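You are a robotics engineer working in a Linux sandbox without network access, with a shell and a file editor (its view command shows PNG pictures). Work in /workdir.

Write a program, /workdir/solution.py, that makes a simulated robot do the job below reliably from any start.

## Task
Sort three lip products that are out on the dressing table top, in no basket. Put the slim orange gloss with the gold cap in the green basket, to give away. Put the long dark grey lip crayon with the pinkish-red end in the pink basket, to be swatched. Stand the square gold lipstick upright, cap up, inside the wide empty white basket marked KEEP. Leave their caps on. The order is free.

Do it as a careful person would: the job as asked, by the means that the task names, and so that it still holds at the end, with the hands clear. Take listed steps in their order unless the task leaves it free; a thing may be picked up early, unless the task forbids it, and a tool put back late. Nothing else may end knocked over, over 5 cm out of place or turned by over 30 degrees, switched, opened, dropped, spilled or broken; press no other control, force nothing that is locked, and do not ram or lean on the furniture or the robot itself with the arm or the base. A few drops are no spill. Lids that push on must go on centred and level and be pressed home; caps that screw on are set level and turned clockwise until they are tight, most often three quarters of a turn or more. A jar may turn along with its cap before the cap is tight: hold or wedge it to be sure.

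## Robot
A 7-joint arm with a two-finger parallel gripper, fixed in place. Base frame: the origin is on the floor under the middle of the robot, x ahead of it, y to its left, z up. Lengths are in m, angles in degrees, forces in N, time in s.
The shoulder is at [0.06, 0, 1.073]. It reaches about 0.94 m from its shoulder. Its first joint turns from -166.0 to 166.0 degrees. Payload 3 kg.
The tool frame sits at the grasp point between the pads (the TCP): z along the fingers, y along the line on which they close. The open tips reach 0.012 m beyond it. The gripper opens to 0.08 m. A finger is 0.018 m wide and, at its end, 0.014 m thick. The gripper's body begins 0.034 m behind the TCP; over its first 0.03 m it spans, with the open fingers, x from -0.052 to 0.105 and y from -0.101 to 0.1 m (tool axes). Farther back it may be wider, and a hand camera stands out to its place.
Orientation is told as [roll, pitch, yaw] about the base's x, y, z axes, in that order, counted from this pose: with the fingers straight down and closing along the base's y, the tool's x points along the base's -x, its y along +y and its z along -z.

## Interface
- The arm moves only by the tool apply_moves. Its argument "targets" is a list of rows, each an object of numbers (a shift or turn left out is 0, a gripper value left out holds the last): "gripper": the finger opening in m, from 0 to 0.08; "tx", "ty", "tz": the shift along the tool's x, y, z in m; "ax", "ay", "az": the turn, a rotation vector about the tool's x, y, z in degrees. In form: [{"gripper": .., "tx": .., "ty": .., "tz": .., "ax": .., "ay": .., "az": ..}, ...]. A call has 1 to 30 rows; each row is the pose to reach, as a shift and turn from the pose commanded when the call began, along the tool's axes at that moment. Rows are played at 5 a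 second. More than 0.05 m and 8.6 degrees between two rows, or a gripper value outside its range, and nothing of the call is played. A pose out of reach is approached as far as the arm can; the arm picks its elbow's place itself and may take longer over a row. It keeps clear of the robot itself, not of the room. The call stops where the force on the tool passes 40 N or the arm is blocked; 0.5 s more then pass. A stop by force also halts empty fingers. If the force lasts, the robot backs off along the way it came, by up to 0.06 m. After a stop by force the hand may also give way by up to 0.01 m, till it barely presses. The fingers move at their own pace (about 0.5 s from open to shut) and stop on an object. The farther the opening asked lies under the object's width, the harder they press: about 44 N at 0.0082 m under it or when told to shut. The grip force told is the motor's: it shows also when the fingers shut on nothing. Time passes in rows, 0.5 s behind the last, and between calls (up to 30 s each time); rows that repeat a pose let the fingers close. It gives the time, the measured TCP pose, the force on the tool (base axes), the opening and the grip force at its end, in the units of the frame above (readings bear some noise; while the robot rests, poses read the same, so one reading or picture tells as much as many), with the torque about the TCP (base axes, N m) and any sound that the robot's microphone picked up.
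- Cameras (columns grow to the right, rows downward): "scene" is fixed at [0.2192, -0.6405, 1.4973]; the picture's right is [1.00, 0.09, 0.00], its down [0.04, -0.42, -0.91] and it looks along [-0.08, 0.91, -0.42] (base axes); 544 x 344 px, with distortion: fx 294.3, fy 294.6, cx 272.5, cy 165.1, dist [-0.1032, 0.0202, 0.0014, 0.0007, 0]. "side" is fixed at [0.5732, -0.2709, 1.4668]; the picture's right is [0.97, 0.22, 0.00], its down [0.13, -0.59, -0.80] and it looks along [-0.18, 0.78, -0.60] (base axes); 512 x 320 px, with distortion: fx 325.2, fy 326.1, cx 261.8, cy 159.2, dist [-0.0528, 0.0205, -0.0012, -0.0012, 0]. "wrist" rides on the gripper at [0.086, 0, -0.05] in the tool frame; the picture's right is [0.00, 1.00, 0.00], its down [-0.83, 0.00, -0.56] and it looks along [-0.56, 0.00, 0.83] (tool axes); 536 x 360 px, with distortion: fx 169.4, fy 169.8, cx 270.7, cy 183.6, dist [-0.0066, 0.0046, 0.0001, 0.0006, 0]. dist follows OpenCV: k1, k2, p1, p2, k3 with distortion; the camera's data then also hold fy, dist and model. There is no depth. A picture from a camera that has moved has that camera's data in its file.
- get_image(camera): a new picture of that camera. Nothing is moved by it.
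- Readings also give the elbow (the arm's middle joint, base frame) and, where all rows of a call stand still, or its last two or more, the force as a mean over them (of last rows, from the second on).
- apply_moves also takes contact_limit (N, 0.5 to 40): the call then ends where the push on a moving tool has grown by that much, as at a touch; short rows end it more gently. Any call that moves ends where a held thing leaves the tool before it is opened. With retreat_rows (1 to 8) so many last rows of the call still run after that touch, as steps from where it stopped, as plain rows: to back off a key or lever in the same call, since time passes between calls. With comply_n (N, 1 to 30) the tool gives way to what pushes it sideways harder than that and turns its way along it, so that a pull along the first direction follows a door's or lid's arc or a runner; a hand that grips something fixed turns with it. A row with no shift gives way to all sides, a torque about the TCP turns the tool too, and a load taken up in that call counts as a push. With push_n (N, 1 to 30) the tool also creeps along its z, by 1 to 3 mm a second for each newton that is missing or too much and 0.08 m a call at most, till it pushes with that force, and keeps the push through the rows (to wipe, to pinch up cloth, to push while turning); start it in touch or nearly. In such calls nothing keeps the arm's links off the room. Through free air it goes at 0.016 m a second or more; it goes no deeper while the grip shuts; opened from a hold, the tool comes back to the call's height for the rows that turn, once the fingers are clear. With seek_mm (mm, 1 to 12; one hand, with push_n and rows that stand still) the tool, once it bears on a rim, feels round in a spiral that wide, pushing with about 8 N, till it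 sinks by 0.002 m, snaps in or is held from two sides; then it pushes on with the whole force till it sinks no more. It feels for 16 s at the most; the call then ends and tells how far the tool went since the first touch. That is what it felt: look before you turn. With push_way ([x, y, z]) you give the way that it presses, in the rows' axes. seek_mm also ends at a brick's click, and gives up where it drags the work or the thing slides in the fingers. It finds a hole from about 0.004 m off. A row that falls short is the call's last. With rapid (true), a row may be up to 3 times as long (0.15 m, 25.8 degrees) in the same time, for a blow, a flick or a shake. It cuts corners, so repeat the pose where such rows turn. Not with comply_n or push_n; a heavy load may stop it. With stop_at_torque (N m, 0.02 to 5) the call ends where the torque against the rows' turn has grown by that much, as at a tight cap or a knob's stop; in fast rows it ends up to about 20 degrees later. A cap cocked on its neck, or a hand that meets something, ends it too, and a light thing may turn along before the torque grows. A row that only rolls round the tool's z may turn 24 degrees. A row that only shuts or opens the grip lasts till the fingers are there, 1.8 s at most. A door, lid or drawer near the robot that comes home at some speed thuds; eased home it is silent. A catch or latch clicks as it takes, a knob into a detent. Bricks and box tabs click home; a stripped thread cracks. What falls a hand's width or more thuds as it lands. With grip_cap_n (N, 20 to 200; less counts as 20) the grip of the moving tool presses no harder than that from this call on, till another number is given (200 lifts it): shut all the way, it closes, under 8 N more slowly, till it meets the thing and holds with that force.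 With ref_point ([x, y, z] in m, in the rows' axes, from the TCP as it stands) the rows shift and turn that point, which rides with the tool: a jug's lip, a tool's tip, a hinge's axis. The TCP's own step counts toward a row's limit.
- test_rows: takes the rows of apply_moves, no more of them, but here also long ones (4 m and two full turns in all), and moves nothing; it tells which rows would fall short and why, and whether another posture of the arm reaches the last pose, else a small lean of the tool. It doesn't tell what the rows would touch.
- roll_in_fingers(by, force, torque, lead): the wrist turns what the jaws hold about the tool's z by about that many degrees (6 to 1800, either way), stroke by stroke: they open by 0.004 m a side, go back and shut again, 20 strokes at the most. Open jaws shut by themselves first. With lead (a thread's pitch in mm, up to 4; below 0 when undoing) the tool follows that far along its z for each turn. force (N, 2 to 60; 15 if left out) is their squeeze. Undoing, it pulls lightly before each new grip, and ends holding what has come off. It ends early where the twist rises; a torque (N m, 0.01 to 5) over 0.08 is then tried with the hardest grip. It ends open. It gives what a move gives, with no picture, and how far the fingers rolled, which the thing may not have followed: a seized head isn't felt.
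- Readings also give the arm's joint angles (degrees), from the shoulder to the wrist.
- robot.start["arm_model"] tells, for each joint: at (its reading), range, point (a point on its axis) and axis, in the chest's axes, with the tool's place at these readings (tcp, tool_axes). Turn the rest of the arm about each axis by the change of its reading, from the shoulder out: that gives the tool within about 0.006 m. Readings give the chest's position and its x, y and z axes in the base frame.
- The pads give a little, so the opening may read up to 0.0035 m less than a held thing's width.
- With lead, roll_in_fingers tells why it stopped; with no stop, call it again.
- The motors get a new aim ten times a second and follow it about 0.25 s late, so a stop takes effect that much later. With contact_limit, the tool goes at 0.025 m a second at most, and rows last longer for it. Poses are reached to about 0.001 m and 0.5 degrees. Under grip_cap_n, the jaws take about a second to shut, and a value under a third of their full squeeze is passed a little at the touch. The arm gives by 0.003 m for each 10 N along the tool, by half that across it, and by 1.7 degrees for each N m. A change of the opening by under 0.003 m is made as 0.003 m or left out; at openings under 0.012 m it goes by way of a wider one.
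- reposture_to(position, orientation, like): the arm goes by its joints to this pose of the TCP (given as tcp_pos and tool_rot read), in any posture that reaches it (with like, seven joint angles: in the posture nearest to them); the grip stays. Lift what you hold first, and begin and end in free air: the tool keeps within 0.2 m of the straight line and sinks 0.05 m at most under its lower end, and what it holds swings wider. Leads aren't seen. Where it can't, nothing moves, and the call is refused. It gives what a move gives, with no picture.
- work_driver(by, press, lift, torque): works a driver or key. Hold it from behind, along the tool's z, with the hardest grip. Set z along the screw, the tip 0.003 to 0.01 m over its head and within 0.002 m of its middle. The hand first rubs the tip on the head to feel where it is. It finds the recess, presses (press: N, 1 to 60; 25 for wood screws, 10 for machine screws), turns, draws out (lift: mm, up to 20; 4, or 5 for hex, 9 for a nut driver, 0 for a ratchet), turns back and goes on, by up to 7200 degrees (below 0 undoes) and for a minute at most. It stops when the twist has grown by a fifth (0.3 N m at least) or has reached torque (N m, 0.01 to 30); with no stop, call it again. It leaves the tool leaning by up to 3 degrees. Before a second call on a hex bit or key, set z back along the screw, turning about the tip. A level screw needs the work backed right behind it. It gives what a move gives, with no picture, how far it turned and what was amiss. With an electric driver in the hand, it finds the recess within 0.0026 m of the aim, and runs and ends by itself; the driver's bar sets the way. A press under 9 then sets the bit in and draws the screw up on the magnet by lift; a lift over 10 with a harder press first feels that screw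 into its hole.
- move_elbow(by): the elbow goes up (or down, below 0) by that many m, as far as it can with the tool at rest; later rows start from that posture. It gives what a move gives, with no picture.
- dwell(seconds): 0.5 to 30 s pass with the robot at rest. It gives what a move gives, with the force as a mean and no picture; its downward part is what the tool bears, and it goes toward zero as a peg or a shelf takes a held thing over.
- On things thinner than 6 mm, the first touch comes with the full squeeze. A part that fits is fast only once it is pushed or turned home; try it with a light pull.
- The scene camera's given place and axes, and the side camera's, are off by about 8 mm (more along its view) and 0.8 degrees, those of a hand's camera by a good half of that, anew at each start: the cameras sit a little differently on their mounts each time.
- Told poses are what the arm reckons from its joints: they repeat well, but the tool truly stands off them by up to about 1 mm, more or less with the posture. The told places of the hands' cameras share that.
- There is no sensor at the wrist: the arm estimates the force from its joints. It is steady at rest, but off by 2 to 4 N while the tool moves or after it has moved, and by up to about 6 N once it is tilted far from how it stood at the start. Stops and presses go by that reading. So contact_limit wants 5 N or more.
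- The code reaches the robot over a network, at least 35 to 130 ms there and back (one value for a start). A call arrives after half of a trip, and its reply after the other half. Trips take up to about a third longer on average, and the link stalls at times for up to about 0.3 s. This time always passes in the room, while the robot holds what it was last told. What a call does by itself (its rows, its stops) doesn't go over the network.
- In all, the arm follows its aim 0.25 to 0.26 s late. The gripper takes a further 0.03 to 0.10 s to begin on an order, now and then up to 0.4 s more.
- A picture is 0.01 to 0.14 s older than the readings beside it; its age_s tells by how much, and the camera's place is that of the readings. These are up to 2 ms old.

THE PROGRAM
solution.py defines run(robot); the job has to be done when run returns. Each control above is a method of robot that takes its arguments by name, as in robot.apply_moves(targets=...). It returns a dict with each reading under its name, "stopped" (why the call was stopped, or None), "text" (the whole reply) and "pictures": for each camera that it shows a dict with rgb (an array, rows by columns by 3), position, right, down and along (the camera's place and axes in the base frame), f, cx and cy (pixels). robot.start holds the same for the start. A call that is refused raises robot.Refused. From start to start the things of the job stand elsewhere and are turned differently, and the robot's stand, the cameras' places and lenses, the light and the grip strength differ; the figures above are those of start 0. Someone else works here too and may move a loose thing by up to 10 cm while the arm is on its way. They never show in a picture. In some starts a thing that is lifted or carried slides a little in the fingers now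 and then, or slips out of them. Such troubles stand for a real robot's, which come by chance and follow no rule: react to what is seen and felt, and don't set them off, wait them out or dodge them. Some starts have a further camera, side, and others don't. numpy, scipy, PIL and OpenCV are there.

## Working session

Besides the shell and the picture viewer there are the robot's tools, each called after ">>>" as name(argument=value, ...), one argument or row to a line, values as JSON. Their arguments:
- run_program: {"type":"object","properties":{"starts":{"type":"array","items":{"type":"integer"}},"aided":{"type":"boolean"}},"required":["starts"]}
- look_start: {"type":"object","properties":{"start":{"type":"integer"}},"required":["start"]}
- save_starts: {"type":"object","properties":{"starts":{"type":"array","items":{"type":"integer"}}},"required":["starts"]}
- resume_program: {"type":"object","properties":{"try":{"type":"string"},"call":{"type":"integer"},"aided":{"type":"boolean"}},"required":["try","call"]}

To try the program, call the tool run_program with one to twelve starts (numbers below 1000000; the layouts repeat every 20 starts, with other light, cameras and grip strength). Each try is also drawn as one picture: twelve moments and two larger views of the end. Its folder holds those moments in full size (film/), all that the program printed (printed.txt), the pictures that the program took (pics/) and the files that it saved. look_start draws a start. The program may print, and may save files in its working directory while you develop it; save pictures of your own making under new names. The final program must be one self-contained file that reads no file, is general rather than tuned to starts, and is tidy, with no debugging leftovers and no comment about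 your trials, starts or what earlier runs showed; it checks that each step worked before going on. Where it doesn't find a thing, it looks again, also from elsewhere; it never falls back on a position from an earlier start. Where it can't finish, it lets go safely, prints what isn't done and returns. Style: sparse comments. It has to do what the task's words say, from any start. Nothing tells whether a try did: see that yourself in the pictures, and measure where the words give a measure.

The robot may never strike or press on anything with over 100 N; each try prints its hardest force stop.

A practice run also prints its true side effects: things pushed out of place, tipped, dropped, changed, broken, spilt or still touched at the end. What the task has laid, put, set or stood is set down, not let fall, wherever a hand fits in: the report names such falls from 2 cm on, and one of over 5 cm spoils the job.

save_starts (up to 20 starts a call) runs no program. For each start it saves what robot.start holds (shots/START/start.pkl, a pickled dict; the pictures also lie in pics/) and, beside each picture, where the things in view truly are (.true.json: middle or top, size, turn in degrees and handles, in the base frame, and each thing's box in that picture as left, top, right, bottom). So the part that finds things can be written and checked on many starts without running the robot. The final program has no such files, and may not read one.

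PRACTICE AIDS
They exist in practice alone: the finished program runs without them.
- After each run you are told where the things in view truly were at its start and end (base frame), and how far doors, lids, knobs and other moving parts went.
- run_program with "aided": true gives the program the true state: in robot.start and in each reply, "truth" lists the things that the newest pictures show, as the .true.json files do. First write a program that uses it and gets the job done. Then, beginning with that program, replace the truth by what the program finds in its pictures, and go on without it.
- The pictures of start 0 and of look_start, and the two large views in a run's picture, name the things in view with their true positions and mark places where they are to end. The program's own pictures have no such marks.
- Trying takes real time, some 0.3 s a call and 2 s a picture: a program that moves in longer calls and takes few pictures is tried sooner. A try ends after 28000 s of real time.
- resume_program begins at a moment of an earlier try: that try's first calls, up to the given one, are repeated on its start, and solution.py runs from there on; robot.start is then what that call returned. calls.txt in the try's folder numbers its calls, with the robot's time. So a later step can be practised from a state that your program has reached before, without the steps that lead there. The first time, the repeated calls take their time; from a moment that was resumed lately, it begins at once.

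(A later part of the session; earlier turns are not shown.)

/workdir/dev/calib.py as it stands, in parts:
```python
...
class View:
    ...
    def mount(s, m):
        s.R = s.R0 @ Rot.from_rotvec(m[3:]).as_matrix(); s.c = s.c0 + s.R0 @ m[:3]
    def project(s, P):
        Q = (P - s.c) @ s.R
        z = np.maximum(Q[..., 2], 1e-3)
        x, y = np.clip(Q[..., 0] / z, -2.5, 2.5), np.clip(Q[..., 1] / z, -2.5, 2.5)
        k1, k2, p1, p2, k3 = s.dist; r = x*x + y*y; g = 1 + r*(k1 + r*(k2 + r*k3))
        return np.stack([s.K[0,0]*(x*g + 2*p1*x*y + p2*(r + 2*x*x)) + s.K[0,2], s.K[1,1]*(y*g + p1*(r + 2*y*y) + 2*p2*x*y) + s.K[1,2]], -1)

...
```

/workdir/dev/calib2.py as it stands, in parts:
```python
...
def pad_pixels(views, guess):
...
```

View /tmp/a.png

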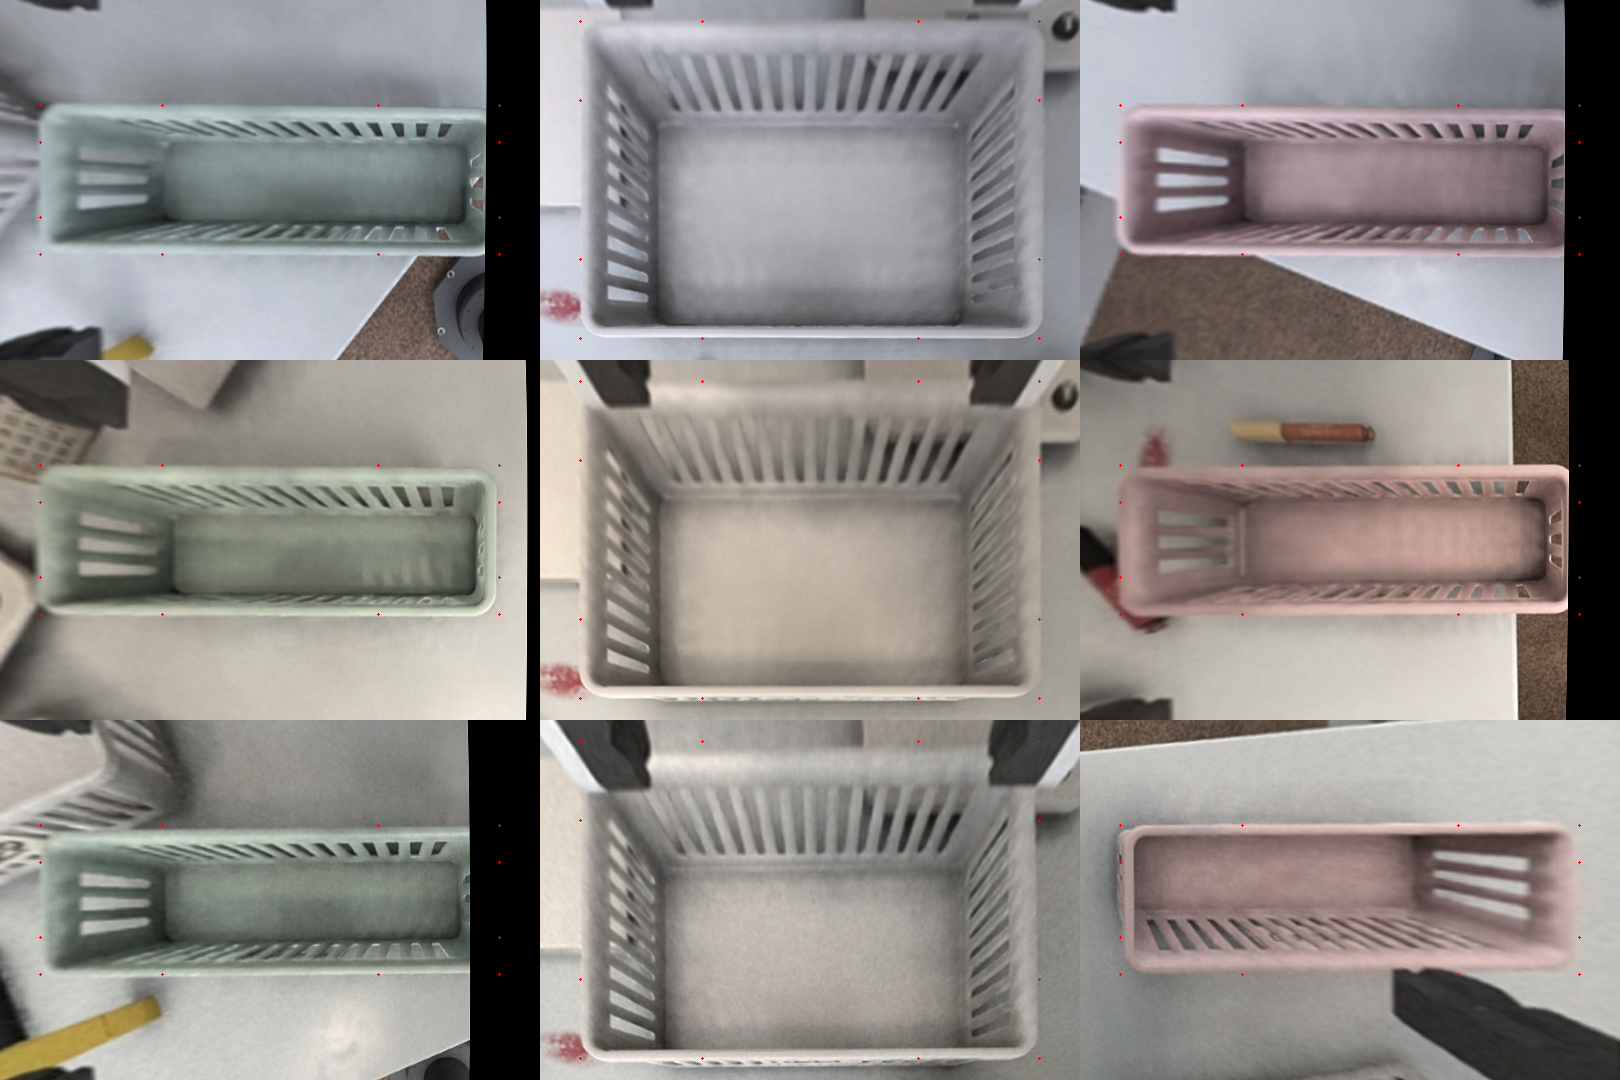

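```bash
cd /workdir && cat > dev/data.py <<'EOF'
import pickle, glob, numpy as np
def sets(pat='runs/00[68]_*/log.pkl'):
    for f in sorted(glob.glob(pat)):
        L = pickle.load(open(f, 'rb'))
        yield f.split('/')[1][-2:], L
def truth(L):
    T = L[-1]['T']; out = {}
    for n, k in (('green', 'give away basket'), ('pink', 'to swatch basket'), ('white', 'keep basket'), ('lipstick', 'square lipstick')):
        t = T[k]; c = t.get('centre', t.get('top')); out[n] = np.array([c[0], c[1], np.radians(t['yaw'])])
    for n, k, off in (('gloss', 'lip gloss', 0.01425), ('crayon', 'lip crayon', 0.002)):
        t = T[k]; a = np.radians(t['yaw'] + 90); out[n] = np.array([t['centre'][0] + off*np.cos(a), t['centre'][1] + off*np.sin(a), a])
    return out
EOF
cat > dev/col.py <<'EOF'
import sys; sys.path.insert(0, 'dev')
from calib2 import *
from data import *
S = {}
for s, L in sets():
    V = [View(o['pictures']['wrist']) for o in L]; T = truth(L)
    pad = lambda o: o['p'] + np.array([[0, -o['w']/2 - .0045, .003], [0, o['w']/2 + .0045, .003]]) @ o['R'].T
    P = [pad(o) for o in L]
    px = pad_pixels(V[:6], V[0].project(P[0]))[:, :2]
    sig = np.array([.005, .005, .008, .008, .008, .008])
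    def pres(m):
        V[0].mount(m); return (V[0].project(P[0]) - px).ravel()
    m = least_squares(lambda m: np.r_[pres(m)*3, m/sig], np.zeros(6), x_scale=sig).x
    if s == '34': m = np.array([-1.13,2.9,-4.8,0,0,0])*1e-3
    def pts(n, a, b, z):
        x, y, t = T[n]; return np.array([[x + k*np.cos(t) - b*np.sin(t), y + k*np.sin(t) + b*np.cos(t), .75 + z] for k in np.linspace(*a, 7)])
    C = dict(red=pts('crayon', (-.056, -.04), 0, .007), dark=pts('crayon', (-.025, .05), 0, .007), orange=pts('gloss', (-.04, .012), 0, .0075), tan=pts('gloss', (.024, .044), 0, .0075),
             gold=np.array([[*T['lipstick'][:2], z] for z in np.linspace(.76, .83, 7)]), green=pts('green', (-.1, .1), .0385, .053), pink=pts('pink', (-.1, .1), .0385, .053), white=pts('white', (-.1, .1), .085, .053),
             greenfl=pts('green', (-.08, .08), 0, .002), pinkfl=pts('pink', (-.08, .08), 0, .002), whitefl=pts('white', (-.08, .08), 0, .002))
    C['liq'] = np.array([[T['gloss'][0] + .0115 + k, T['gloss'][1] + .181 - k*.07, .758] for k in np.linspace(-.025, .02, 7)])
    tab = pts('crayon', (-.06, .05), .045, 0)
    for i, v in enumerate(V):
        v.mount(m); lg = np.log(cv2.GaussianBlur(v.rgb.astype('f4'), (0, 0), .6) + 4)
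        def samp(P):
            q = v.project(P)
            if (q[:, 0] < 2).any() or (q[:, 0] > 533).any() or (q[:, 1] < 2).any() or (q[:, 1] > 235).any(): return None
            return np.median(lg[q[:, 1].astype(int), q[:, 0].astype(int)], 0)
        t = samp(tab)
        if t is None: continue
        for n, p in C.items():
            c = samp(p)
            if c is not None:
                d = c - t; S.setdefault(n, []).append([d.mean(), d[0] - d[1], d[2] - d[1], d[1] - (d[0] + d[2])/2])
        S.setdefault('tab', []).append([t.mean(), t[0] - t[1], t[2] - t[1], t[1] - (t[0] + t[2])/2])
print('L, r, b, g percentiles 3/25/50/75/97')
for n, a in S.items():
    print(n.ljust(8), len(a), *[np.percentile(np.array(a)[:, k], [3, 25, 50, 75, 97]) for k in range(4)])
EOF
python3 dev/col.py
```

```text
L, r, b, g percentiles 3/25/50/75/97
red      109 [-0.92 -0.82 -0.78 -0.75 -0.69] [0.63 0.74 0.76 0.77 0.78] [-0.01  0.01  0.02  0.02  0.03] [-0.4  -0.39 -0.38 -0.37 -0.33]
dark     108 [-1.7  -1.58 -1.54 -1.5  -1.45] [-0.02  0.01  0.02  0.04  0.06] [-0.02  0.02  0.03  0.04  0.06] [-0.05 -0.04 -0.03 -0.02  0.01]
orange   103 [-0.77 -0.66 -0.55 -0.48 -0.4 ] [0.36 0.41 0.45 0.48 0.51] [-0.31 -0.27 -0.26 -0.22 -0.17] [-0.13 -0.11 -0.1  -0.08 -0.06]
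tan      101 [-0.45 -0.38 -0.32 -0.25 -0.18] [0.11 0.12 0.12 0.13 0.14] [-0.25 -0.24 -0.24 -0.23 -0.21] [0.04 0.05 0.06 0.06 0.07]
gold     87 [-0.81 -0.52 -0.49 -0.45 -0.34] [0.12 0.16 0.17 0.18 0.21] [-0.77 -0.71 -0.68 -0.64 -0.38] [0.13 0.24 0.26 0.27 0.29]
liq      38 [-0.95 -0.87 -0.82 -0.74 -0.57] [0.47 0.61 0.67 0.71 0.78] [0.04 0.06 0.08 0.09 0.13] [-0.45 -0.4  -0.37 -0.35 -0.27]
tab      109 [4.84 4.97 5.04 5.1  5.25] [-0.06 -0.04 -0.03 -0.    0.03] [-0.06 -0.02  0.01  0.04  0.07] [-0.01 -0.    0.01  0.01  0.03]
whitefl  19 [-0.24 -0.2  -0.16 -0.12 -0.08] [0.03 0.03 0.03 0.04 0.05] [-0.03 -0.02 -0.01 -0.01 -0.  ] [-0.02 -0.01 -0.01 -0.01  0.  ]
green    9 [-0.3  -0.25 -0.21 -0.11 -0.03] [-0.08 -0.06 -0.05 -0.05 -0.04] [-0.05 -0.05 -0.04 -0.04 -0.04] [0.04 0.05 0.05 0.05 0.06]
white    8 [-0.1  -0.07 -0.    0.01  0.05] [0.01 0.02 0.02 0.03 0.03] [-0.01 -0.01 -0.01 -0.01 -0.  ] [-0.01 -0.01 -0.01 -0.   -0.  ]
greenfl  25 [-0.56 -0.47 -0.43 -0.28 -0.13] [-0.08 -0.08 -0.07 -0.05 -0.01] [-0.08 -0.06 -0.05 -0.04 -0.02] [0.03 0.05 0.06 0.07 0.08]
pink     17 [-0.    0.13  0.19  0.24  0.29] [0.07 0.12 0.13 0.13 0.14] [-0.01 -0.    0.    0.    0.01] [-0.07 -0.07 -0.06 -0.06 -0.03]
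pinkfl   32 [-0.17 -0.1  -0.05  0.03  0.12] [0.12 0.15 0.17 0.18 0.18] [-0.02 -0.01 -0.    0.    0.01] [-0.09 -0.09 -0.08 -0.07 -0.06]
```

```bash
cd /workdir
cat > dev/p1_head.py <<'EOF'
"""Sorts three lip products into their baskets, guided by the wrist camera."""
from dataclasses import dataclass, replace
from itertools import product

import cv2
import numpy as np
from scipy import ndimage
from scipy.optimize import least_squares, minimize
from scipy.spatial import ConvexHull
from scipy.spatial.transform import Rotation

UP = np.array([0.0, 0.0, 1.0])
TOOL_DOWN = np.diag([-1.0, 1.0, -1.0])
USUAL_TABLE_HEIGHT = 0.75
RIM_HEIGHT, RIM_RADIUS, FLOOR = 0.053, 0.003, 0.002
RIM_HALF_SIZE = {"green": (0.1245, 0.0385), "pink": (0.1245, 0.0385), "white": (0.125, 0.085)}
TIP, PALM = 0.0125, -0.0338


@dataclass(frozen=True)
class Product:
    """A product's x axis points to its cap; `split` is where along it the colour changes."""
    name: str
    basket: str
    length: float
    radius: float
    split: float
    colours: tuple
    upright: bool = False


LIPSTICK = Product("square gold lipstick", "white", 0.086, 0.010, -0.012, ("gold", "gold"), True)
CRAYON = Product("dark grey lip crayon", "pink", 0.122, 0.007, -0.035, ("red", "dark"))
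GLOSS = Product("orange gloss", "green", 0.0985, 0.0075, 0.019, ("orange", "tan"))
PRODUCTS = (LIPSTICK, CRAYON, GLOSS)


def turn(axis, degrees):
    angles = np.asarray(degrees, float)[..., None] * np.eye(3)["xyz".index(axis)]
    return Rotation.from_rotvec(angles, degrees=True).as_matrix()


def pose(position, rotation=np.eye(3)):
    position, rotation = np.asarray(position, float), np.asarray(rotation, float)
    out = np.zeros(np.broadcast_shapes(position.shape[:-1], rotation.shape[:-2]) + (4, 4))
    out[..., :3, :3], out[..., :3, 3], out[..., 3, 3] = rotation, position, 1
    return out


def shifted(poses, shift):
    return pose(poses[..., :3, 3] + shift, poses[..., :3, :3])


def apply(poses, points):
    return points @ np.swapaxes(poses[..., :3, :3], -1, -2) + poses[..., None, :3, 3]


def heading(vector):
    return np.degrees(np.arctan2(vector[..., 1], vector[..., 0]))


def gap(a, b):
    """How far two poses are apart, in metres and degrees."""
    angle = Rotation.from_matrix(a[:3, :3].T @ b[:3, :3]).magnitude()
    return np.linalg.norm(a[:3, 3] - b[:3, 3]), np.degrees(angle)


def corners(*sections):
    """Corners of a convex solid given by rectangles (x0, x1, y0, y1, z)."""
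    return np.array([(x, y, s[4]) for s in sections for x in s[:2] for y in s[2:4]])


def hand_parts(opening):
    """Convex parts of the hand in the tool frame: two fingers, palm, plug and camera."""
    y = opening / 2
    finger = corners((-0.009, 0.009, y, y + 0.014, TIP), (-0.0105, 0.0105, y, y + 0.0263, -0.024),
                     (-0.0105, 0.0105, y, y + 0.0263, PALM))
    palm = corners((-0.0175, 0.0175, -0.097, 0.097, PALM), (-0.022, 0.022, -0.104, 0.104, -0.045),
                   (-0.032, 0.032, -0.104, 0.104, -0.095), (-0.032, 0.032, -0.104, 0.104, -0.126))
    plug = corners((-0.053, -0.02, -0.018, 0.018, -0.045), (-0.053, -0.02, -0.018, 0.018, -0.085))
    camera = corners((0.08, 0.106, -0.017, 0.017, -0.044), (0.03, 0.118, -0.017, 0.017, -0.09))
    return [finger, finger * [1, -1, 1], palm, plug, camera]


def outline(item, start=None, end=None, grow=0.0):
    """Corners of a product, or of a stretch of it, in its own frame."""
    sides = 4 if item.upright else 12
    angles = (np.arange(sides) + 0.5) * 2 * np.pi / sides
    reach = (item.radius + grow) / np.cos(np.pi / sides)
    ends = (-item.length / 2 - grow if start is None else start, item.length / 2 + grow if end is None else end)
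    return np.array([(x, reach * np.cos(a), reach * np.sin(a)) for x in ends for a in angles])


def resting(item, x, y, yaw, level, standing=False):
    """Pose of a product that lies or stands on a surface at `level`."""
    if standing:
        return pose([x, y, level + item.length / 2], turn("z", yaw) @ turn("y", -90))
    return pose([x, y, level + item.radius], turn("z", yaw))


def stands(place):
    return abs(place[2, 0]) > 0.8


def rim_points(colour, spacing, inset=0.0):
    """Points along a basket's rim, in the basket's frame, with their outward normals."""
    half = RIM_HALF_SIZE[colour]
    points, normals = [], []
    for axis, sign in product((0, 1), (-1, 1)):
        span = half[1 - axis] - inset
        for along in np.linspace(-span, span, int(2 * span / spacing) + 2):
            normal = sign * np.eye(3)[axis]
            points.append(normal * half[axis] + along * np.eye(3)[1 - axis] + RIM_HEIGHT * UP)
            normals.append(normal)
    return np.array(points), np.array(normals)


def inside(colour, basket, points, margin=0.0):
    local = apply(np.linalg.inv(basket), np.atleast_2d(points))
    return (np.abs(local[..., :2]) < np.array(RIM_HALF_SIZE[colour]) - margin).all(-1)
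EOF
cat > dev/p2_see.py <<'EOF'


# ---------------------------------------------------------------- seeing

COLOUR_TESTS = {
    "red": lambda light, r, b: (r - 0.38, b + 0.15),
    "dark": lambda light, r, b: (0.3 * (-0.85 - light), 0.2 - r, b + 0.16),
    "orange": lambda light, r, b: (r - 0.25, -0.11 - b, b + 0.55),
    "tan": lambda light, r, b: (0.29 - r, 1.5 * (-0.12 - b), b + 0.46, 0.3 * (light + 1.1)),
    "gold": lambda light, r, b: (-0.3 - b, 0.42 - r, -0.9 * b - r - 0.12),
    "green": lambda light, r, b: (3 * (-(r + b) / 2 - 0.028), b + 0.2, 0.03 - r),
    "pink": lambda light, r, b: (2 * (r - 0.075), 0.35 - r, 2 * (b + 0.07), 0.3 * (light + 0.8)),
    "pale": lambda light, r, b: (0.3 * (light + 0.85), 0.27 - r, b + 0.16),
    "bare": lambda light, r, b: (0.3 * (light + 0.45), 2 * (0.07 - abs(r)), 2 * (0.07 - abs(b))),
}


def sample(image, pixels, outside=0.0):
    """Bilinear values of a one-channel image at (x, y) pixels."""
    return ndimage.map_coordinates(image, [pixels[..., 1], pixels[..., 0]], order=1, cval=outside)


class View:
    """One wrist picture, with the tool's pose and the finger opening at which it was taken."""

    def __init__(self, picture, tool, opening):
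        self.tool, self.opening = tool, opening
        self.log = np.log(cv2.GaussianBlur(picture["rgb"].astype("f4"), (0, 0), 0.6) + 4)
        self.focal = np.array([picture["f"], picture.get("fy", picture["f"])])
        self.centre = np.array([picture["cx"], picture["cy"]]) - 0.5
        self.dist = np.array(picture.get("dist", np.zeros(5)), float)
        axes = Rotation.from_matrix(np.c_[picture["right"], picture["down"], picture["along"]])
        self.camera = self.told = pose(picture["position"], axes.as_matrix())
        self.maps = {}

    def correct(self, mount):
        self.camera = self.told @ pose(mount[:3], Rotation.from_rotvec(mount[3:]).as_matrix())

    def develop(self, mount, cast):
        """Masks the hand and expresses the colours relative to the table top."""
        self.correct(mount)
        self.seen = np.ones(self.log.shape[:2], "f4")
        for part in hand_parts(self.opening)[:3]:
            self.hide(apply(self.tool, part[part[:, 2] > -0.05]), 2)
        light = self.log.mean(2)
        self.colour = (light - np.percentile(light[self.seen > 0], 75),
                       self.log[..., 0] - self.log[..., 1] - cast[0], self.log[..., 2] - self.log[..., 1] - cast[1])
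        return self

    def hide(self, points, border):
        hull = cv2.convexHull(self.project(points).round().astype("i4"))
        cv2.fillConvexPoly(self.seen, hull, 0)
        cv2.polylines(self.seen, [hull], True, 0, 2 * border)
        self.maps.clear()

    def project(self, points):
        local = (points - self.camera[:3, 3]) @ self.camera[:3, :3]
        flat = np.clip(local[..., :2] / np.maximum(local[..., 2:], 1e-3), -2.5, 2.5)
        k1, k2, p1, p2, k3 = self.dist
        square = (flat ** 2).sum(-1, keepdims=True)
        gain = 1 + square * (k1 + square * (k2 + square * k3)) + 2 * (flat @ [p2, p1])[..., None]
        return (flat * gain + square * [p2, p1]) * self.focal + self.centre

    def point_at(self, pixel, height):
        """Where the ray through a pixel meets a level plane."""
        flat = cv2.undistortPoints(((pixel - self.centre) / self.focal).reshape(1, 1, 2), np.eye(3), self.dist)
        ray = self.camera[:3, :3] @ np.append(flat, 1)
        return self.camera[:3, 3] + ray * (height - self.camera[2, 3]) / min(ray[2], -1e-3)

    def shade(self, name):
        """From 1 where a pixel has that colour to -1 where it has not; 0 where the hand hides it."""
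        if name == "any":
            return self.seen
        if name not in self.maps:
            margin = np.min(COLOUR_TESTS[name](*self.colour), 0)
            self.maps[name] = np.clip(margin / 0.07, -1, 1) * self.seen
        return self.maps[name]

    def integrate(self, names, points):
        """The area of a convex solid's silhouette, followed by the sums of shades over it."""
        hull = cv2.convexHull(self.project(points).astype("f4"))[:, 0].astype(float)
        (x0, y0), (x1, y1) = hull.T, np.roll(hull, 1, 0).T
        step = np.ptp(y0) / 48
        rows = y0.min() + step * (np.arange(48) + 0.5)
        share = (rows[:, None] - y0) / np.where(y1 == y0, 1e-9, y1 - y0)
        cross, hit = x0 + share * (x1 - x0), (share >= 0) & (share <= 1)
        span = np.array([np.where(hit, cross, x0.max()).min(1), np.where(hit, cross, x0.min()).max(1)])
        pixels = np.stack([np.clip(span + 0.5, 0, self.seen.shape[1]), np.tile(rows, (2, 1))], -1)
        sums = [np.diff(span, axis=0).sum()]
        for name in names:
            if ("sum", name) not in self.maps:
                self.maps["sum", name] = np.pad(np.cumsum(self.shade(name), 1), ((0, 0), (1, 0)))
            sums.append(np.diff(sample(self.maps["sum", name], pixels), axis=0).sum())
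        return np.array(sums) * step


def calibrate(views):
    """The camera's offset on its mount, from the dark finger pads, and the table's colour cast."""
    light = [view.log.mean(2) for view in views]
    steady = np.exp(np.max([image - np.percentile(image, 75) for image in light], 0))
    steady = cv2.GaussianBlur(steady, (0, 0), 0.7)
    y = views[0].opening / 2 + 0.0047
    pads = np.array([[0.0, -y, 0.003], [0.0, y, 0.003]])
    found = []
    for x, y in views[0].project(apply(views[0].tool, pads)).astype(int):
        window = np.zeros(steady.shape, bool)
        window[max(y - 50, 0):y + 50, max(x - 50, 0):x + 50] = True
        dark, bright = np.percentile(steady[window], [3, 60])
        blobs = ndimage.label(ndimage.binary_opening(window & (steady < 0.62 * dark + 0.38 * bright), iterations=3))[0]
        blob = blobs == 1 + np.argmax(np.bincount(blobs.ravel(), minlength=2)[1:])
        found.append(ndimage.center_of_mass(ndimage.binary_fill_holes(blob))[::-1])
    spread = np.array([0.004, 0.004, 0.009, 0.007, 0.007, 0.007])

    def misfit(mount):
        for view in views:
            view.correct(mount)
        error = np.mean([view.project(apply(view.tool, pads)) for view in views], 0) - found
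        return np.append(error / 0.5, mount / spread)

    mount = least_squares(misfit, np.zeros(6), x_scale=spread).x
    tints = []
    for view, image in zip(views, light):
        table = (image > np.percentile(image, 60)) & (view.develop(mount, (0, 0)).seen > 0)
        tints.append(np.c_[view.colour[1][table], view.colour[2][table]])
    return mount, np.median(np.vstack(tints), 0)


def climb(score, start, steps, tolerance=0.02):
    """Local maximum of a score, as (value, parameters)."""
    start, steps = np.asarray(start, float), np.asarray(steps, float)
    simplex = np.vstack([np.zeros(len(steps)), np.eye(len(steps))])
    best = minimize(lambda x: -score(start + x * steps), simplex[0], method="Nelder-Mead",
                    options={"initial_simplex": simplex, "xatol": tolerance, "fatol": np.inf, "maxfev": 400})
    return -best.fun, start + best.x * steps


def likeness(item, place, views):
    """How well the pictures show the product's colours where it would be: -1 to 1."""
    total = weight = 0.0
    for view in views:
        cap_nearer = place[:3, 0] @ (view.camera[:3, 3] - place[:3, 3]) > item.split
        near, far = item.colours[::-1] if cap_nearer else item.colours
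        area, seen, match = view.integrate(("any", far), apply(place, outline(item)))
        if near != far:
            stretch = outline(item, start=item.split) if cap_nearer else outline(item, end=item.split)
            _, gained, lost = view.integrate((near, far), apply(place, stretch))
            match += gained - lost
        if seen > 0.25 * area:
            total, weight = total + match / area, weight + seen / area
    return total / max(weight, 0.6)


def openness(item, place, views):
    """How much of the product's surroundings is pale, like the table or an empty basket: -1 to 1."""
    rings = sum(view.integrate(("any", "pale"), apply(place, outline(item, grow=0.02)))
                - view.integrate(("any", "pale"), apply(place, outline(item, grow=0.004))) for view in views)
    return rings[2] / max(rings[1], 1.0)


def find_product(item, views, level, near=None, within=0.16):
    """The product's pose on a surface at `level`, or None."""
    seeds = []
    for view in views:
        count, _, stats, centres = cv2.connectedComponentsWithStats((view.shade(item.colours[0]) > 0).astype("u1"))
        for blob, standing in product(np.argsort(-stats[1:count, 4])[:12] + 1, {False, item.upright}):
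            point = view.point_at(centres[blob], level + (item.length / 2 if standing else item.radius))
            wanted = np.hypot(*point[:2]) < 1.05 if near is None else np.hypot(*(point - near)[:2]) < within
            if stats[blob, 4] < 8 or not wanted:
                continue
            back = 0 if item.upright else (item.length / 2 - item.split) / 2
            yaws = np.arange(0, 90 if standing else 180 if item.upright else 360, 12.0)
            tries = [(*(point + back * turn("z", yaw)[:, 0])[:2], yaw) for yaw in yaws]
            best = max(tries, key=lambda t: likeness(item, resting(item, *t, level, standing), [view]))
            place = resting(item, *best, level, standing)
            seeds.append((likeness(item, place, views) + openness(item, place, [view]), best, standing))
    results = []
    for _, start, standing in sorted(seeds, reverse=True)[:4]:
        for steps in ((0.004, 0.004, 6), (0.001, 0.001, 15 if standing else 2)):
            match, start = climb(lambda t: likeness(item, resting(item, *t, level, standing), views), start, steps)
        place = resting(item, *start, level, standing)
        room = openness(item, place, views)
        TRACE.append((item.name, round(match, 2), round(room, 2), standing, np.round(start, 3)))
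        if match > 0.1 and room > 0.1:
            results.append((match + 0.3 * room, place))
    return max(results, key=lambda result: result[0])[1] if results else None


def rim_likeness(colour, basket, views):
    """Per rim point and view: how well it shows a bright tube with a darker inside, and if it is seen."""
    points, normals = rim_points(colour, 0.006, 0.012)
    points, normals = apply(basket, points), normals @ basket[:3, :3].T
    scores, seen = [], []
    for view in views:
        sight = points - view.camera[:3, 3]
        across = np.cross(np.cross(UP, normals), sight)
        across /= np.linalg.norm(across, axis=1, keepdims=True) * np.sign((across * normals).sum(1, keepdims=True) + 1e-9)
        blur = np.maximum(0.0015, 0.9 * np.linalg.norm(sight, axis=1) / view.focal[0])[:, None]
        offsets = (-RIM_RADIUS - blur, np.minimum(blur - RIM_RADIUS, 0), np.maximum(RIM_RADIUS - blur, 0), RIM_RADIUS + blur)
        pixels = view.project(np.array([points + offset * across for offset in offsets]))
        light, r, b = (sample(channel, pixels) for channel in view.colour)
        tint = {"green": -(r + b) / 2, "pink": r / 2, "white": 0 * r}[colour]
        inner = np.tanh((light[1] - light[0]) / 0.15)
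        outer = np.tanh((np.abs(light[2] - light[3]) + 4 * (tint[2] - tint[3])) / 0.25)
        seen.append(sample(view.seen, pixels).min(0))
        scores.append((inner + outer) / 2 * seen[-1])
    return np.array(scores), np.array(seen)


def fit_basket(colour, basket, views, step, free_height=False):
    """Refines a basket's pose; returns it with its likeness."""
    def moved(t):
        return basket @ pose([t[0], t[1], t[3] if free_height else 0], turn("z", t[2]))

    def score(t):
        scores, seen = rim_likeness(colour, moved(t), views)
        return scores.sum() / max(seen.sum(), 30) - 20 * t[0] ** 2

    steps = np.array([step, step, 500 * step, step][:3 + free_height])
    match, best = climb(score, 0 * steps, steps)
    match, best = climb(score, best, steps / 3)
    return moved(best), match


def tinted(colour, basket, views):
    """How much of a basket's floor and rim has that basket's colour: -1 to 1."""
    points = rim_points(colour, 0.02)[0]
    points = apply(basket, np.vstack([points, points * [0.85, 0.5, 0.05]]))
    shade = "bare" if colour == "white" else colour
    pixels = [view.project(points) for view in views]
    return (sum(sample(view.shade(shade), at).sum() for view, at in zip(views, pixels))
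            / max(sum(sample(view.seen, at).sum() for view, at in zip(views, pixels)), 10))


def find_basket(colour, views, level, near=None, free_height=False):
    """The basket's pose, from its rim's outline in a top-down projection of the pictures, or None."""
    cell = 0.003
    middle, reach = (np.array([0.35, 0.5]), 0.75) if near is None else (near[:2], 0.3)
    ticks = np.arange(-round(reach / cell), round(reach / cell) + 1) * cell
    plane = np.dstack([*(np.meshgrid(ticks, ticks) + middle[:, None, None]), np.full((len(ticks),) * 2, level + RIM_HEIGHT)])
    layers, weight = 0, 0
    for view in views:
        pixels = view.project(plane).astype("f4")
        light, seen, tint = (cv2.remap(image, pixels, None, cv2.INTER_LINEAR)
                             for image in (view.colour[0], view.seen, view.shade("bare" if colour == "white" else colour)))
        seen = cv2.erode(seen, np.ones((5, 5)))
        light = cv2.GaussianBlur(light, (0, 0), 0.7)
        ridges = []
        for angle in np.radians(np.arange(0, 180, 15)):
            ahead, behind = (ndimage.shift(light, sign * np.array([np.cos(angle), -np.sin(angle)]), order=1) for sign in (2, -2))
            ridges.append(np.tanh((light - np.minimum(ahead, behind)) / 0.12) * (light > np.maximum(ahead, behind) - 0.1))
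        ridges = np.array(ridges) - np.roll(ridges, 6, 0) * 0.7
        layers, weight = layers + np.array([*ridges, tint]) * seen, weight + seen
    layers = [cv2.GaussianBlur(layer, (0, 0), 0.8) for layer in (layers / np.maximum(weight, 1)).astype("f4")]
    long, wide = (round(half / cell) for half in RIM_HALF_SIZE[colour])
    seeds, size = [], len(ticks)
    for yaw in range(0, 180, 3):
        warp = cv2.getRotationMatrix2D((size // 2, size // 2), yaw, 1)
        sides, ends, tint = (cv2.warpAffine(layers[k], warp, (size, size)) for k in (round(yaw / 15) % 12, round(yaw / 15 + 6) % 12, 12))
        sides, ends = cv2.blur(sides, (2 * long - 5, 1)), cv2.blur(ends, (1, 2 * wide - 5))
        score = (np.roll(sides, wide, 0) + np.roll(sides, -wide, 0) + np.roll(ends, long, 1) + np.roll(ends, -long, 1)) / 4
        score += np.minimum(cv2.blur(tint, (2 * long + 1, 2 * wide + 1)), 0.1 if colour == "white" else 1)
        row, column = np.unravel_index(score.argmax(), score.shape)
        offset = turn("z", yaw)[:2, :2] @ ticks[[column, row]]
        seeds.append((score.max(), pose([*(middle + offset), level], turn("z", yaw))))
    seeds.sort(key=lambda seed: -seed[0])
    basket, match = max((fit_basket(colour, seed, views, 0.003, free_height) for _, seed in seeds[:3]), key=lambda fit: fit[1])
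    tint = tinted(colour, basket, views)
    TRACE.append((colour, round(float(seeds[0][0]), 2), round(match, 2), round(tint, 2)))
    return basket if match > 0.25 and tint > 0 else None
TRACE = []
EOF
cat > dev/tsee.py <<'EOF'
import sys, time; sys.path.insert(0, 'dev')
exec(open('dev/p1_head.py').read() + open('dev/p2_see.py').read())
from data import *
np.set_printoptions(precision=1, suppress=True, linewidth=220)
def err(P, t, m):
    if P is None: return 'NONE'
    ax = P[:3, 2] if stands(P) else P[:3, 0]
    d = turn('z', -np.degrees(t[2]))[:2, :2] @ (P[:2, 3] - t[:2]) * 1e3
    return '%5.1f %5.1f %5.1f' % (*d, (heading(ax) - np.degrees(t[2]) + m/2) % m - m/2)
def load(L):
    V = [View(o['pictures']['wrist'], pose(o['p'], o['R']), o['w']) for o in L]
    mount, cast = calibrate(V[:6])
    for v in V: v.develop(mount, cast)
    return V, mount, cast
if __name__ == '__main__':
  for s, L in sets():
    if len(sys.argv) > 2 and s not in sys.argv[2:]: continue
    T = truth(L); t0 = time.time()
    V, mount, cast = load(L); tag = {o['tag']: v for o, v in zip(L[::-1], V[::-1])}
    line = s + ' '
    if sys.argv[1] == 'b':
      for c, n in (('green', 'give away basket'), ('pink', 'to swatch basket'), ('white', 'keep basket')):
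        B = find_basket(c, V[:6], 0.75, free_height=True)
        line += '| %s %s z%5.1f %s' % (c[0], err(B, T[c], 180), 0 if B is None else (B[2, 3] - .75)*1e3, [float(x) for x in TRACE[-1][1:]])
        if B is not None:
            B[2, 3] = .75; B, m = fit_basket(c, B, [tag[n]], 0.002); line += ' N %s %.2f' % (err(B, T[c], 180), m)
    else:
      for it, k, n, m in ((LIPSTICK, 'lipstick', 'square lipstick', 90), (CRAYON, 'crayon', 'lip crayon', 360), (GLOSS, 'gloss', 'lip gloss', 360)):
        TRACE.clear(); P = find_product(it, V[:6], 0.75); b = max(TRACE, key=lambda t: t[1])
        line += '| %s %s %.2f %.2f' % (k[0], err(P, T[k], m), b[1], b[2])
        TRACE.clear(); P = find_product(it, [tag[n]], 0.75, np.append(T[k][:2], 0)); b = max(TRACE, key=lambda t: t[1])
        line += ' N %s %.2f %.2f' % (err(P, T[k], m), b[1], b[2])
    print(line, '%.0fs' % (time.time() - t0), flush=True)
EOF
export OMP_NUM_THREADS=1; (python3 dev/tsee.py p > /tmp/p.txt 2>&1 & python3 dev/tsee.py b > /tmp/b.txt 2>&1; wait); cat /tmp/p.txt /tmp/b.txt
```

```text
20 | l   0.2   2.6  -9.1 0.57 0.99 N  -0.7  34.9   0.2 0.84 0.98| c   2.8  -0.4  -0.4 0.55 0.98 N   2.3  -0.7  -0.5 0.86 0.99| g  -1.0  -0.4  -0.2 0.31 1.00 N  -0.6   0.8  -0.7 0.39 1.00 10s
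21 | l   3.0   1.8  43.5 0.53 0.98 N   0.3  35.7   0.6 0.83 0.98| c   3.1  -2.4  -0.6 0.52 1.00 N   0.9  -0.8  -0.5 0.74 1.00| g  -4.5  -2.1  -0.7 0.22 1.01 N  -0.7  -0.9  -0.7 0.30 1.00 8s
22 | l   0.7   2.0 -22.3 0.55 0.90 N   0.1  36.3   0.1 0.89 0.97| c   1.8  -0.1  -0.3 0.64 0.94 N   2.3  -0.0  -0.5 0.87 1.00| g  -3.4  -0.4  -0.5 0.29 1.00 N   1.0  -0.4   0.0 0.35 1.00 9s
23 | l  -0.8  -0.2  21.5 0.62 0.96 N   1.2  35.7  -0.4 0.83 0.96| c   1.7  -0.9  -0.6 0.52 0.97 N   2.1  -1.4  -0.1 0.86 1.00| g  -1.6  -1.1  -0.2 0.24 0.99 N   1.2  -1.6  -0.3 0.36 1.00 8s
24 | l   0.6  -0.5 -12.5 0.43 0.95 N   1.5  33.7   0.2 0.80 0.98| c  -0.1  -0.3  -0.0 0.43 0.93 N   0.2  -0.8   0.2 0.80 1.00| g  -7.5  -0.8  -0.2 0.17 0.99 N  -0.8  -0.7  -0.2 0.31 1.00 9s
25 | l  -0.3   0.5  -8.4 0.55 0.98 N   0.3  35.6  -0.8 0.88 0.96| c   1.6   1.7  -0.2 0.43 0.96 N   2.1   1.4   0.3 0.81 1.00| g  -4.4   1.3  -0.1 0.28 0.99 N   0.7   0.7  -0.5 0.38 1.00 8s
26 | l   0.2   1.8  -1.0 0.52 0.94 N   0.3  35.5   0.2 0.86 0.98| c   1.9  -0.9  -0.4 0.54 0.91 N   0.6   0.2  -0.3 0.81 1.00| g  -2.4  -2.4   0.2 0.26 0.99 N  -2.0  -1.5  -0.3 0.35 1.00 9s
27 | l  -1.4   1.3  -0.0 0.45 0.94 N   0.3  37.6  -0.1 0.77 0.98| c   4.4   0.5  -0.4 0.46 0.93 N   1.6  -0.5   0.7 0.78 1.00| g  -2.4  -0.5   0.2 0.25 1.00 N   1.9  -1.0  -0.5 0.38 1.00 9s
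28 | l  -1.0   3.1 -21.6 0.45 0.99 N   0.1  36.0   0.0 0.83 0.97| c   4.2   1.1   0.2 0.54 0.94 N   2.1   0.9   0.1 0.81 1.00| g  -3.3   0.7  -0.5 0.22 1.00 N   1.0   0.6  -0.5 0.33 1.00 11s
29 | l   0.6   0.4 -22.9 0.53 0.92 N   1.4  35.0  -0.5 0.84 0.97| c   0.8  -1.2  -0.2 0.50 0.95 N   0.5  -0.7  -0.3 0.79 1.00| g  -3.7  -1.1  -0.5 0.26 1.00 N   0.2  -0.6  -0.3 0.30 1.00 8s
30 | l  -0.2   3.1  43.5 0.59 0.97 N   1.4  35.5  -0.2 0.82 0.97| c   1.9   1.0   0.3 0.55 1.00 N   1.4  -0.1   0.1 0.85 0.99| g  -1.0   0.4   0.0 0.34 1.00 N   0.4  -0.5  -0.5 0.39 1.00 9s
31 | l   0.9   1.4 -22.6 0.50 0.93 N   1.2  35.7  -0.1 0.77 0.98| c   1.9  -0.7  -0.4 0.53 0.96 N   1.0  -0.8  -0.3 0.81 0.99| g  -3.3  -0.8  -0.6 0.27 1.00 N   1.7  -1.1  -0.5 0.37 1.00 8s
33 | l  -0.9  -0.5  -5.8 0.59 0.94 N  -1.6  34.2   0.3 0.84 0.96| c   0.8   1.6  -0.3 0.47 0.97 N   1.5   0.6  -0.1 0.84 1.00| g  -3.7   1.1  -0.2 0.25 1.01 N  -0.2   0.6   0.0 0.33 1.00 7s
34 | l  -2.3   0.1  12.2 0.55 0.98 N  -0.5  33.5  -0.0 0.82 0.97| c   1.0   1.2   0.1 0.52 0.97 N   1.6   0.1   0.4 0.84 1.00| g  -5.0   0.7  -0.2 0.36 1.00 N   0.4   0.3  -0.2 0.40 1.00 9s
35 | l  -1.2  -0.3  -0.1 0.48 0.97 N   3.5  35.6  -5.6 0.86 0.96| c   0.5   1.6  -0.3 0.55 0.96 N   2.1   0.2   0.1 0.82 1.00| g  -5.2   0.3  -0.7 0.26 0.99 N  -1.4  -1.1   0.8 0.33 1.00 7s
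36 | l  -1.5   0.8   5.3 0.45 0.93 N  -0.9  35.6   0.3 0.76 0.97| c   1.9  -0.3   0.1 0.57 0.94 N   0.3  -0.6  -0.2 0.84 0.99| g  -3.5  -0.7  -0.4 0.28 1.00 N   0.4  -0.3  -1.1 0.38 1.00 7s
38 | l  -0.1   1.8 -11.8 0.48 0.91 N  -0.2  35.8  -0.0 0.90 0.97| c   1.6   1.8   0.3 0.53 0.94 N   1.4   0.2  -0.3 0.84 0.99| g  -5.5   2.4  -0.9 0.29 0.99 N   1.0   0.8  -0.3 0.38 1.00 10s
20 | g  -1.1  -0.4   0.2 z  0.1 [1.36, 0.74, 0.8299999833106995] N   0.2   0.1   0.1 0.73| p   1.7  -1.0  -0.3 z -1.3 [1.17, 0.86, 0.8899999856948853] N  -0.1  -0.4  -0.5 0.79| w  -0.1  -0.8  -0.1 z -0.4 [0.67, 0.7, 0.8999999761581421] N  -0.7  -0.3  -0.3 0.65 16s
21 | g   0.4   1.2  -0.1 z -0.0 [1.32, 0.68, 0.7099999785423279] N   3.8  -0.0   0.0 0.69| p  -1.8   1.0  -0.0 z -1.4 [1.31, 0.73, 0.8700000047683716] N   3.1   1.0  -0.4 0.77| w   2.6  -0.4  -0.4 z -0.1 [0.6, 0.58, 0.9399999976158142] N   1.1  -1.3  -0.5 0.54 16s
22 | g   0.7   0.6  -0.4 z -0.9 [1.38, 0.82, 0.7699999809265137] N   2.0   1.4  -0.6 0.79| p  -0.3  -1.2  -0.2 z  0.2 [1.4, 0.83, 0.7599999904632568] N   1.0  -1.1  -0.1 0.85| w   0.1  -1.3  -0.2 z  0.1 [0.65, 0.71, 0.9100000262260437] N  -0.7  -1.5  -0.2 0.63 17s
23 | g  -0.2  -3.1  -0.4 z -0.2 [1.33, 0.75, 0.6800000071525574] N  -0.2  -3.2  -1.0 0.75| p  -0.4  -3.6  -0.2 z  1.5 [1.31, 0.73, 0.7699999809265137] N  -2.4  -3.0  -0.4 0.82| w   0.4  -2.8   0.1 z -0.3 [0.64, 0.69, 0.8700000047683716] N  -0.9  -2.0  -0.1 0.61 18s
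24 | g  -2.0   0.7   0.2 z  0.0 [1.3, 0.69, 0.7400000095367432] N  -3.6   0.2   0.3 0.72| p  -0.9   3.1  -0.4 z -0.8 [1.24, 0.83, 0.8399999737739563] N  -4.6   1.1  -0.1 0.87| w  -1.0  -2.6  -0.1 z -1.8 [0.69, 0.57, 0.8999999761581421] N   0.1  -2.8  -0.1 0.56 16s
25 | g   1.8  -0.7   0.6 z -0.9 [1.41, 0.74, 0.800000011920929] N   3.4  -0.5   0.8 0.70| p   0.6   2.2   0.5 z -0.1 [1.29, 0.84, 0.8100000023841858] N   0.1   2.0   0.6 0.81| w  -3.3  -2.1   0.1 z -0.4 [0.66, 0.68, 0.8799999952316284] N  -1.4  -0.3   0.3 0.61 15s
26 | g  -1.6  -1.1  -0.6 z  1.8 [1.28, 0.73, 0.7900000214576721] N  -1.3  -0.3  -0.4 0.69| p  -0.5   0.8   0.2 z -3.8 [1.23, 0.81, 0.6700000166893005] N  -1.8   0.6   0.4 0.82| w   1.3  -0.8  -0.2 z -1.1 [0.68, 0.65, 0.8999999761581421] N   0.5  -0.7  -0.1 0.68 16s
27 | g   0.4   0.6   0.3 z  0.7 [1.35, 0.7, 0.8500000238418579] N  -0.3  -0.6   0.6 0.61| p  -0.8  -1.5   0.6 z  1.4 [1.21, 0.68, 0.8100000023841858] N   2.2  -1.2   0.7 0.79| w  -1.1  -1.2  -0.0 z  1.0 [0.67, 0.61, 0.8799999952316284] N   0.6   0.6   0.2 0.66 16s
28 | g  -1.3  -0.2  -0.6 z -1.2 [1.37, 0.74, 0.75] N  -2.3  -0.2  -0.7 0.77| p  -0.3   0.3  -0.2 z  0.7 [1.3, 0.76, 0.800000011920929] N   0.3   0.8  -0.1 0.75| w  -1.5  -1.1  -0.3 z  0.2 [0.61, 0.57, 0.9100000262260437] N  -1.3  -1.5   0.2 0.58 16s
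29 | g  -2.9   1.1  -0.2 z -0.4 [1.33, 0.71, 0.8100000023841858] N  -2.2   0.8  -0.1 0.75| p  -0.7   0.3   0.2 z -3.8 [1.35, 0.77, 0.7699999809265137] N  -4.7  -1.7  -0.1 0.80| w  -1.7   1.7   0.4 z -1.5 [0.64, 0.59, 0.9100000262260437] N  -2.3   1.7  -0.0 0.58 14s
30 | g  -1.4  -1.9   0.3 z -2.1 [1.31, 0.72, 0.7699999809265137] N  -0.3  -1.3   0.3 0.72| p  -1.9  -2.7   0.5 z  3.1 [1.08, 0.7, 0.7900000214576721] N  -1.0  -1.0   0.8 0.87| w  -3.1  -2.6   0.1 z  0.6 [0.63, 0.67, 0.9100000262260437] N  -1.2  -1.5   0.1 0.61 14s
31 | g   0.8  -0.2   0.3 z  0.4 [1.33, 0.71, 0.7300000190734863] N  -0.6  -0.0   0.3 0.75| p   0.4   0.9  -0.4 z -0.4 [1.45, 0.82, 0.8799999952316284] N   0.3  -0.5  -0.3 0.79| w   0.2  -2.0  -0.2 z  0.7 [0.65, 0.66, 0.8999999761581421] N   1.4  -0.7   0.0 0.64 14s
33 | g  -1.2  -1.8   0.3 z -3.1 [1.3, 0.84, 0.7200000286102295] N   3.5  -1.9   0.7 0.79| p  -0.6   3.4   0.5 z  1.1 [1.1, 0.81, 0.8899999856948853] N  -0.2   1.5  -0.2 0.80| w  -2.9  -2.9   0.1 z -1.7 [0.67, 0.7, 0.8500000238418579] N  -3.6  -3.7   0.6 0.60 15s
34 | g   0.0   2.4   0.1 z -2.9 [1.28, 0.8, 0.800000011920929] N  -1.7   1.6   0.3 0.77| p   3.5   3.4   0.5 z  1.8 [1.15, 0.78, 0.8899999856948853] N   5.0   0.5   0.6 0.88| w  -3.2  -2.8   0.5 z -1.9 [0.68, 0.7, 0.8399999737739563] N  -2.7  -1.0   0.3 0.66 13s
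35 | g   1.2  -1.6  -0.6 z  0.1 [1.21, 0.82, 0.8299999833106995] N   2.4  -1.0  -0.2 0.79| p  -1.8  -3.4  -0.2 z  3.3 [1.41, 0.8, 0.7799999713897705] N  -0.5  -1.9  -0.0 0.84| w  -1.9  -3.5   0.3 z  0.2 [0.65, 0.64, 0.8999999761581421] N  -0.6  -1.0   0.1 0.67 13s
36 | g  -0.3  -0.6   0.2 z -1.4 [1.34, 0.86, 0.7699999809265137] N  -4.5  -1.3  -0.2 0.79| p  -0.3   0.0   0.3 z -1.0 [1.14, 0.86, 0.8299999833106995] N  -0.6   0.7   0.3 0.80| w  -0.4  -0.8  -0.1 z -1.0 [0.7, 0.7, 0.8899999856948853] N  -1.0  -0.6  -0.1 0.64 15s
38 | g  -1.8  -1.2  -0.4 z -1.0 [1.23, 0.66, 0.6600000262260437] N  -1.9  -1.2  -0.1 0.78| p   1.4  -1.6   0.5 z  1.4 [1.24, 0.77, 0.8500000238418579] N   0.7   0.0   0.7 0.79| w  -2.8  -1.1   0.2 z  0.2 [0.61, 0.59, 0.8500000238418579] N  -1.4  -0.2   0.1 0.65 14s
```

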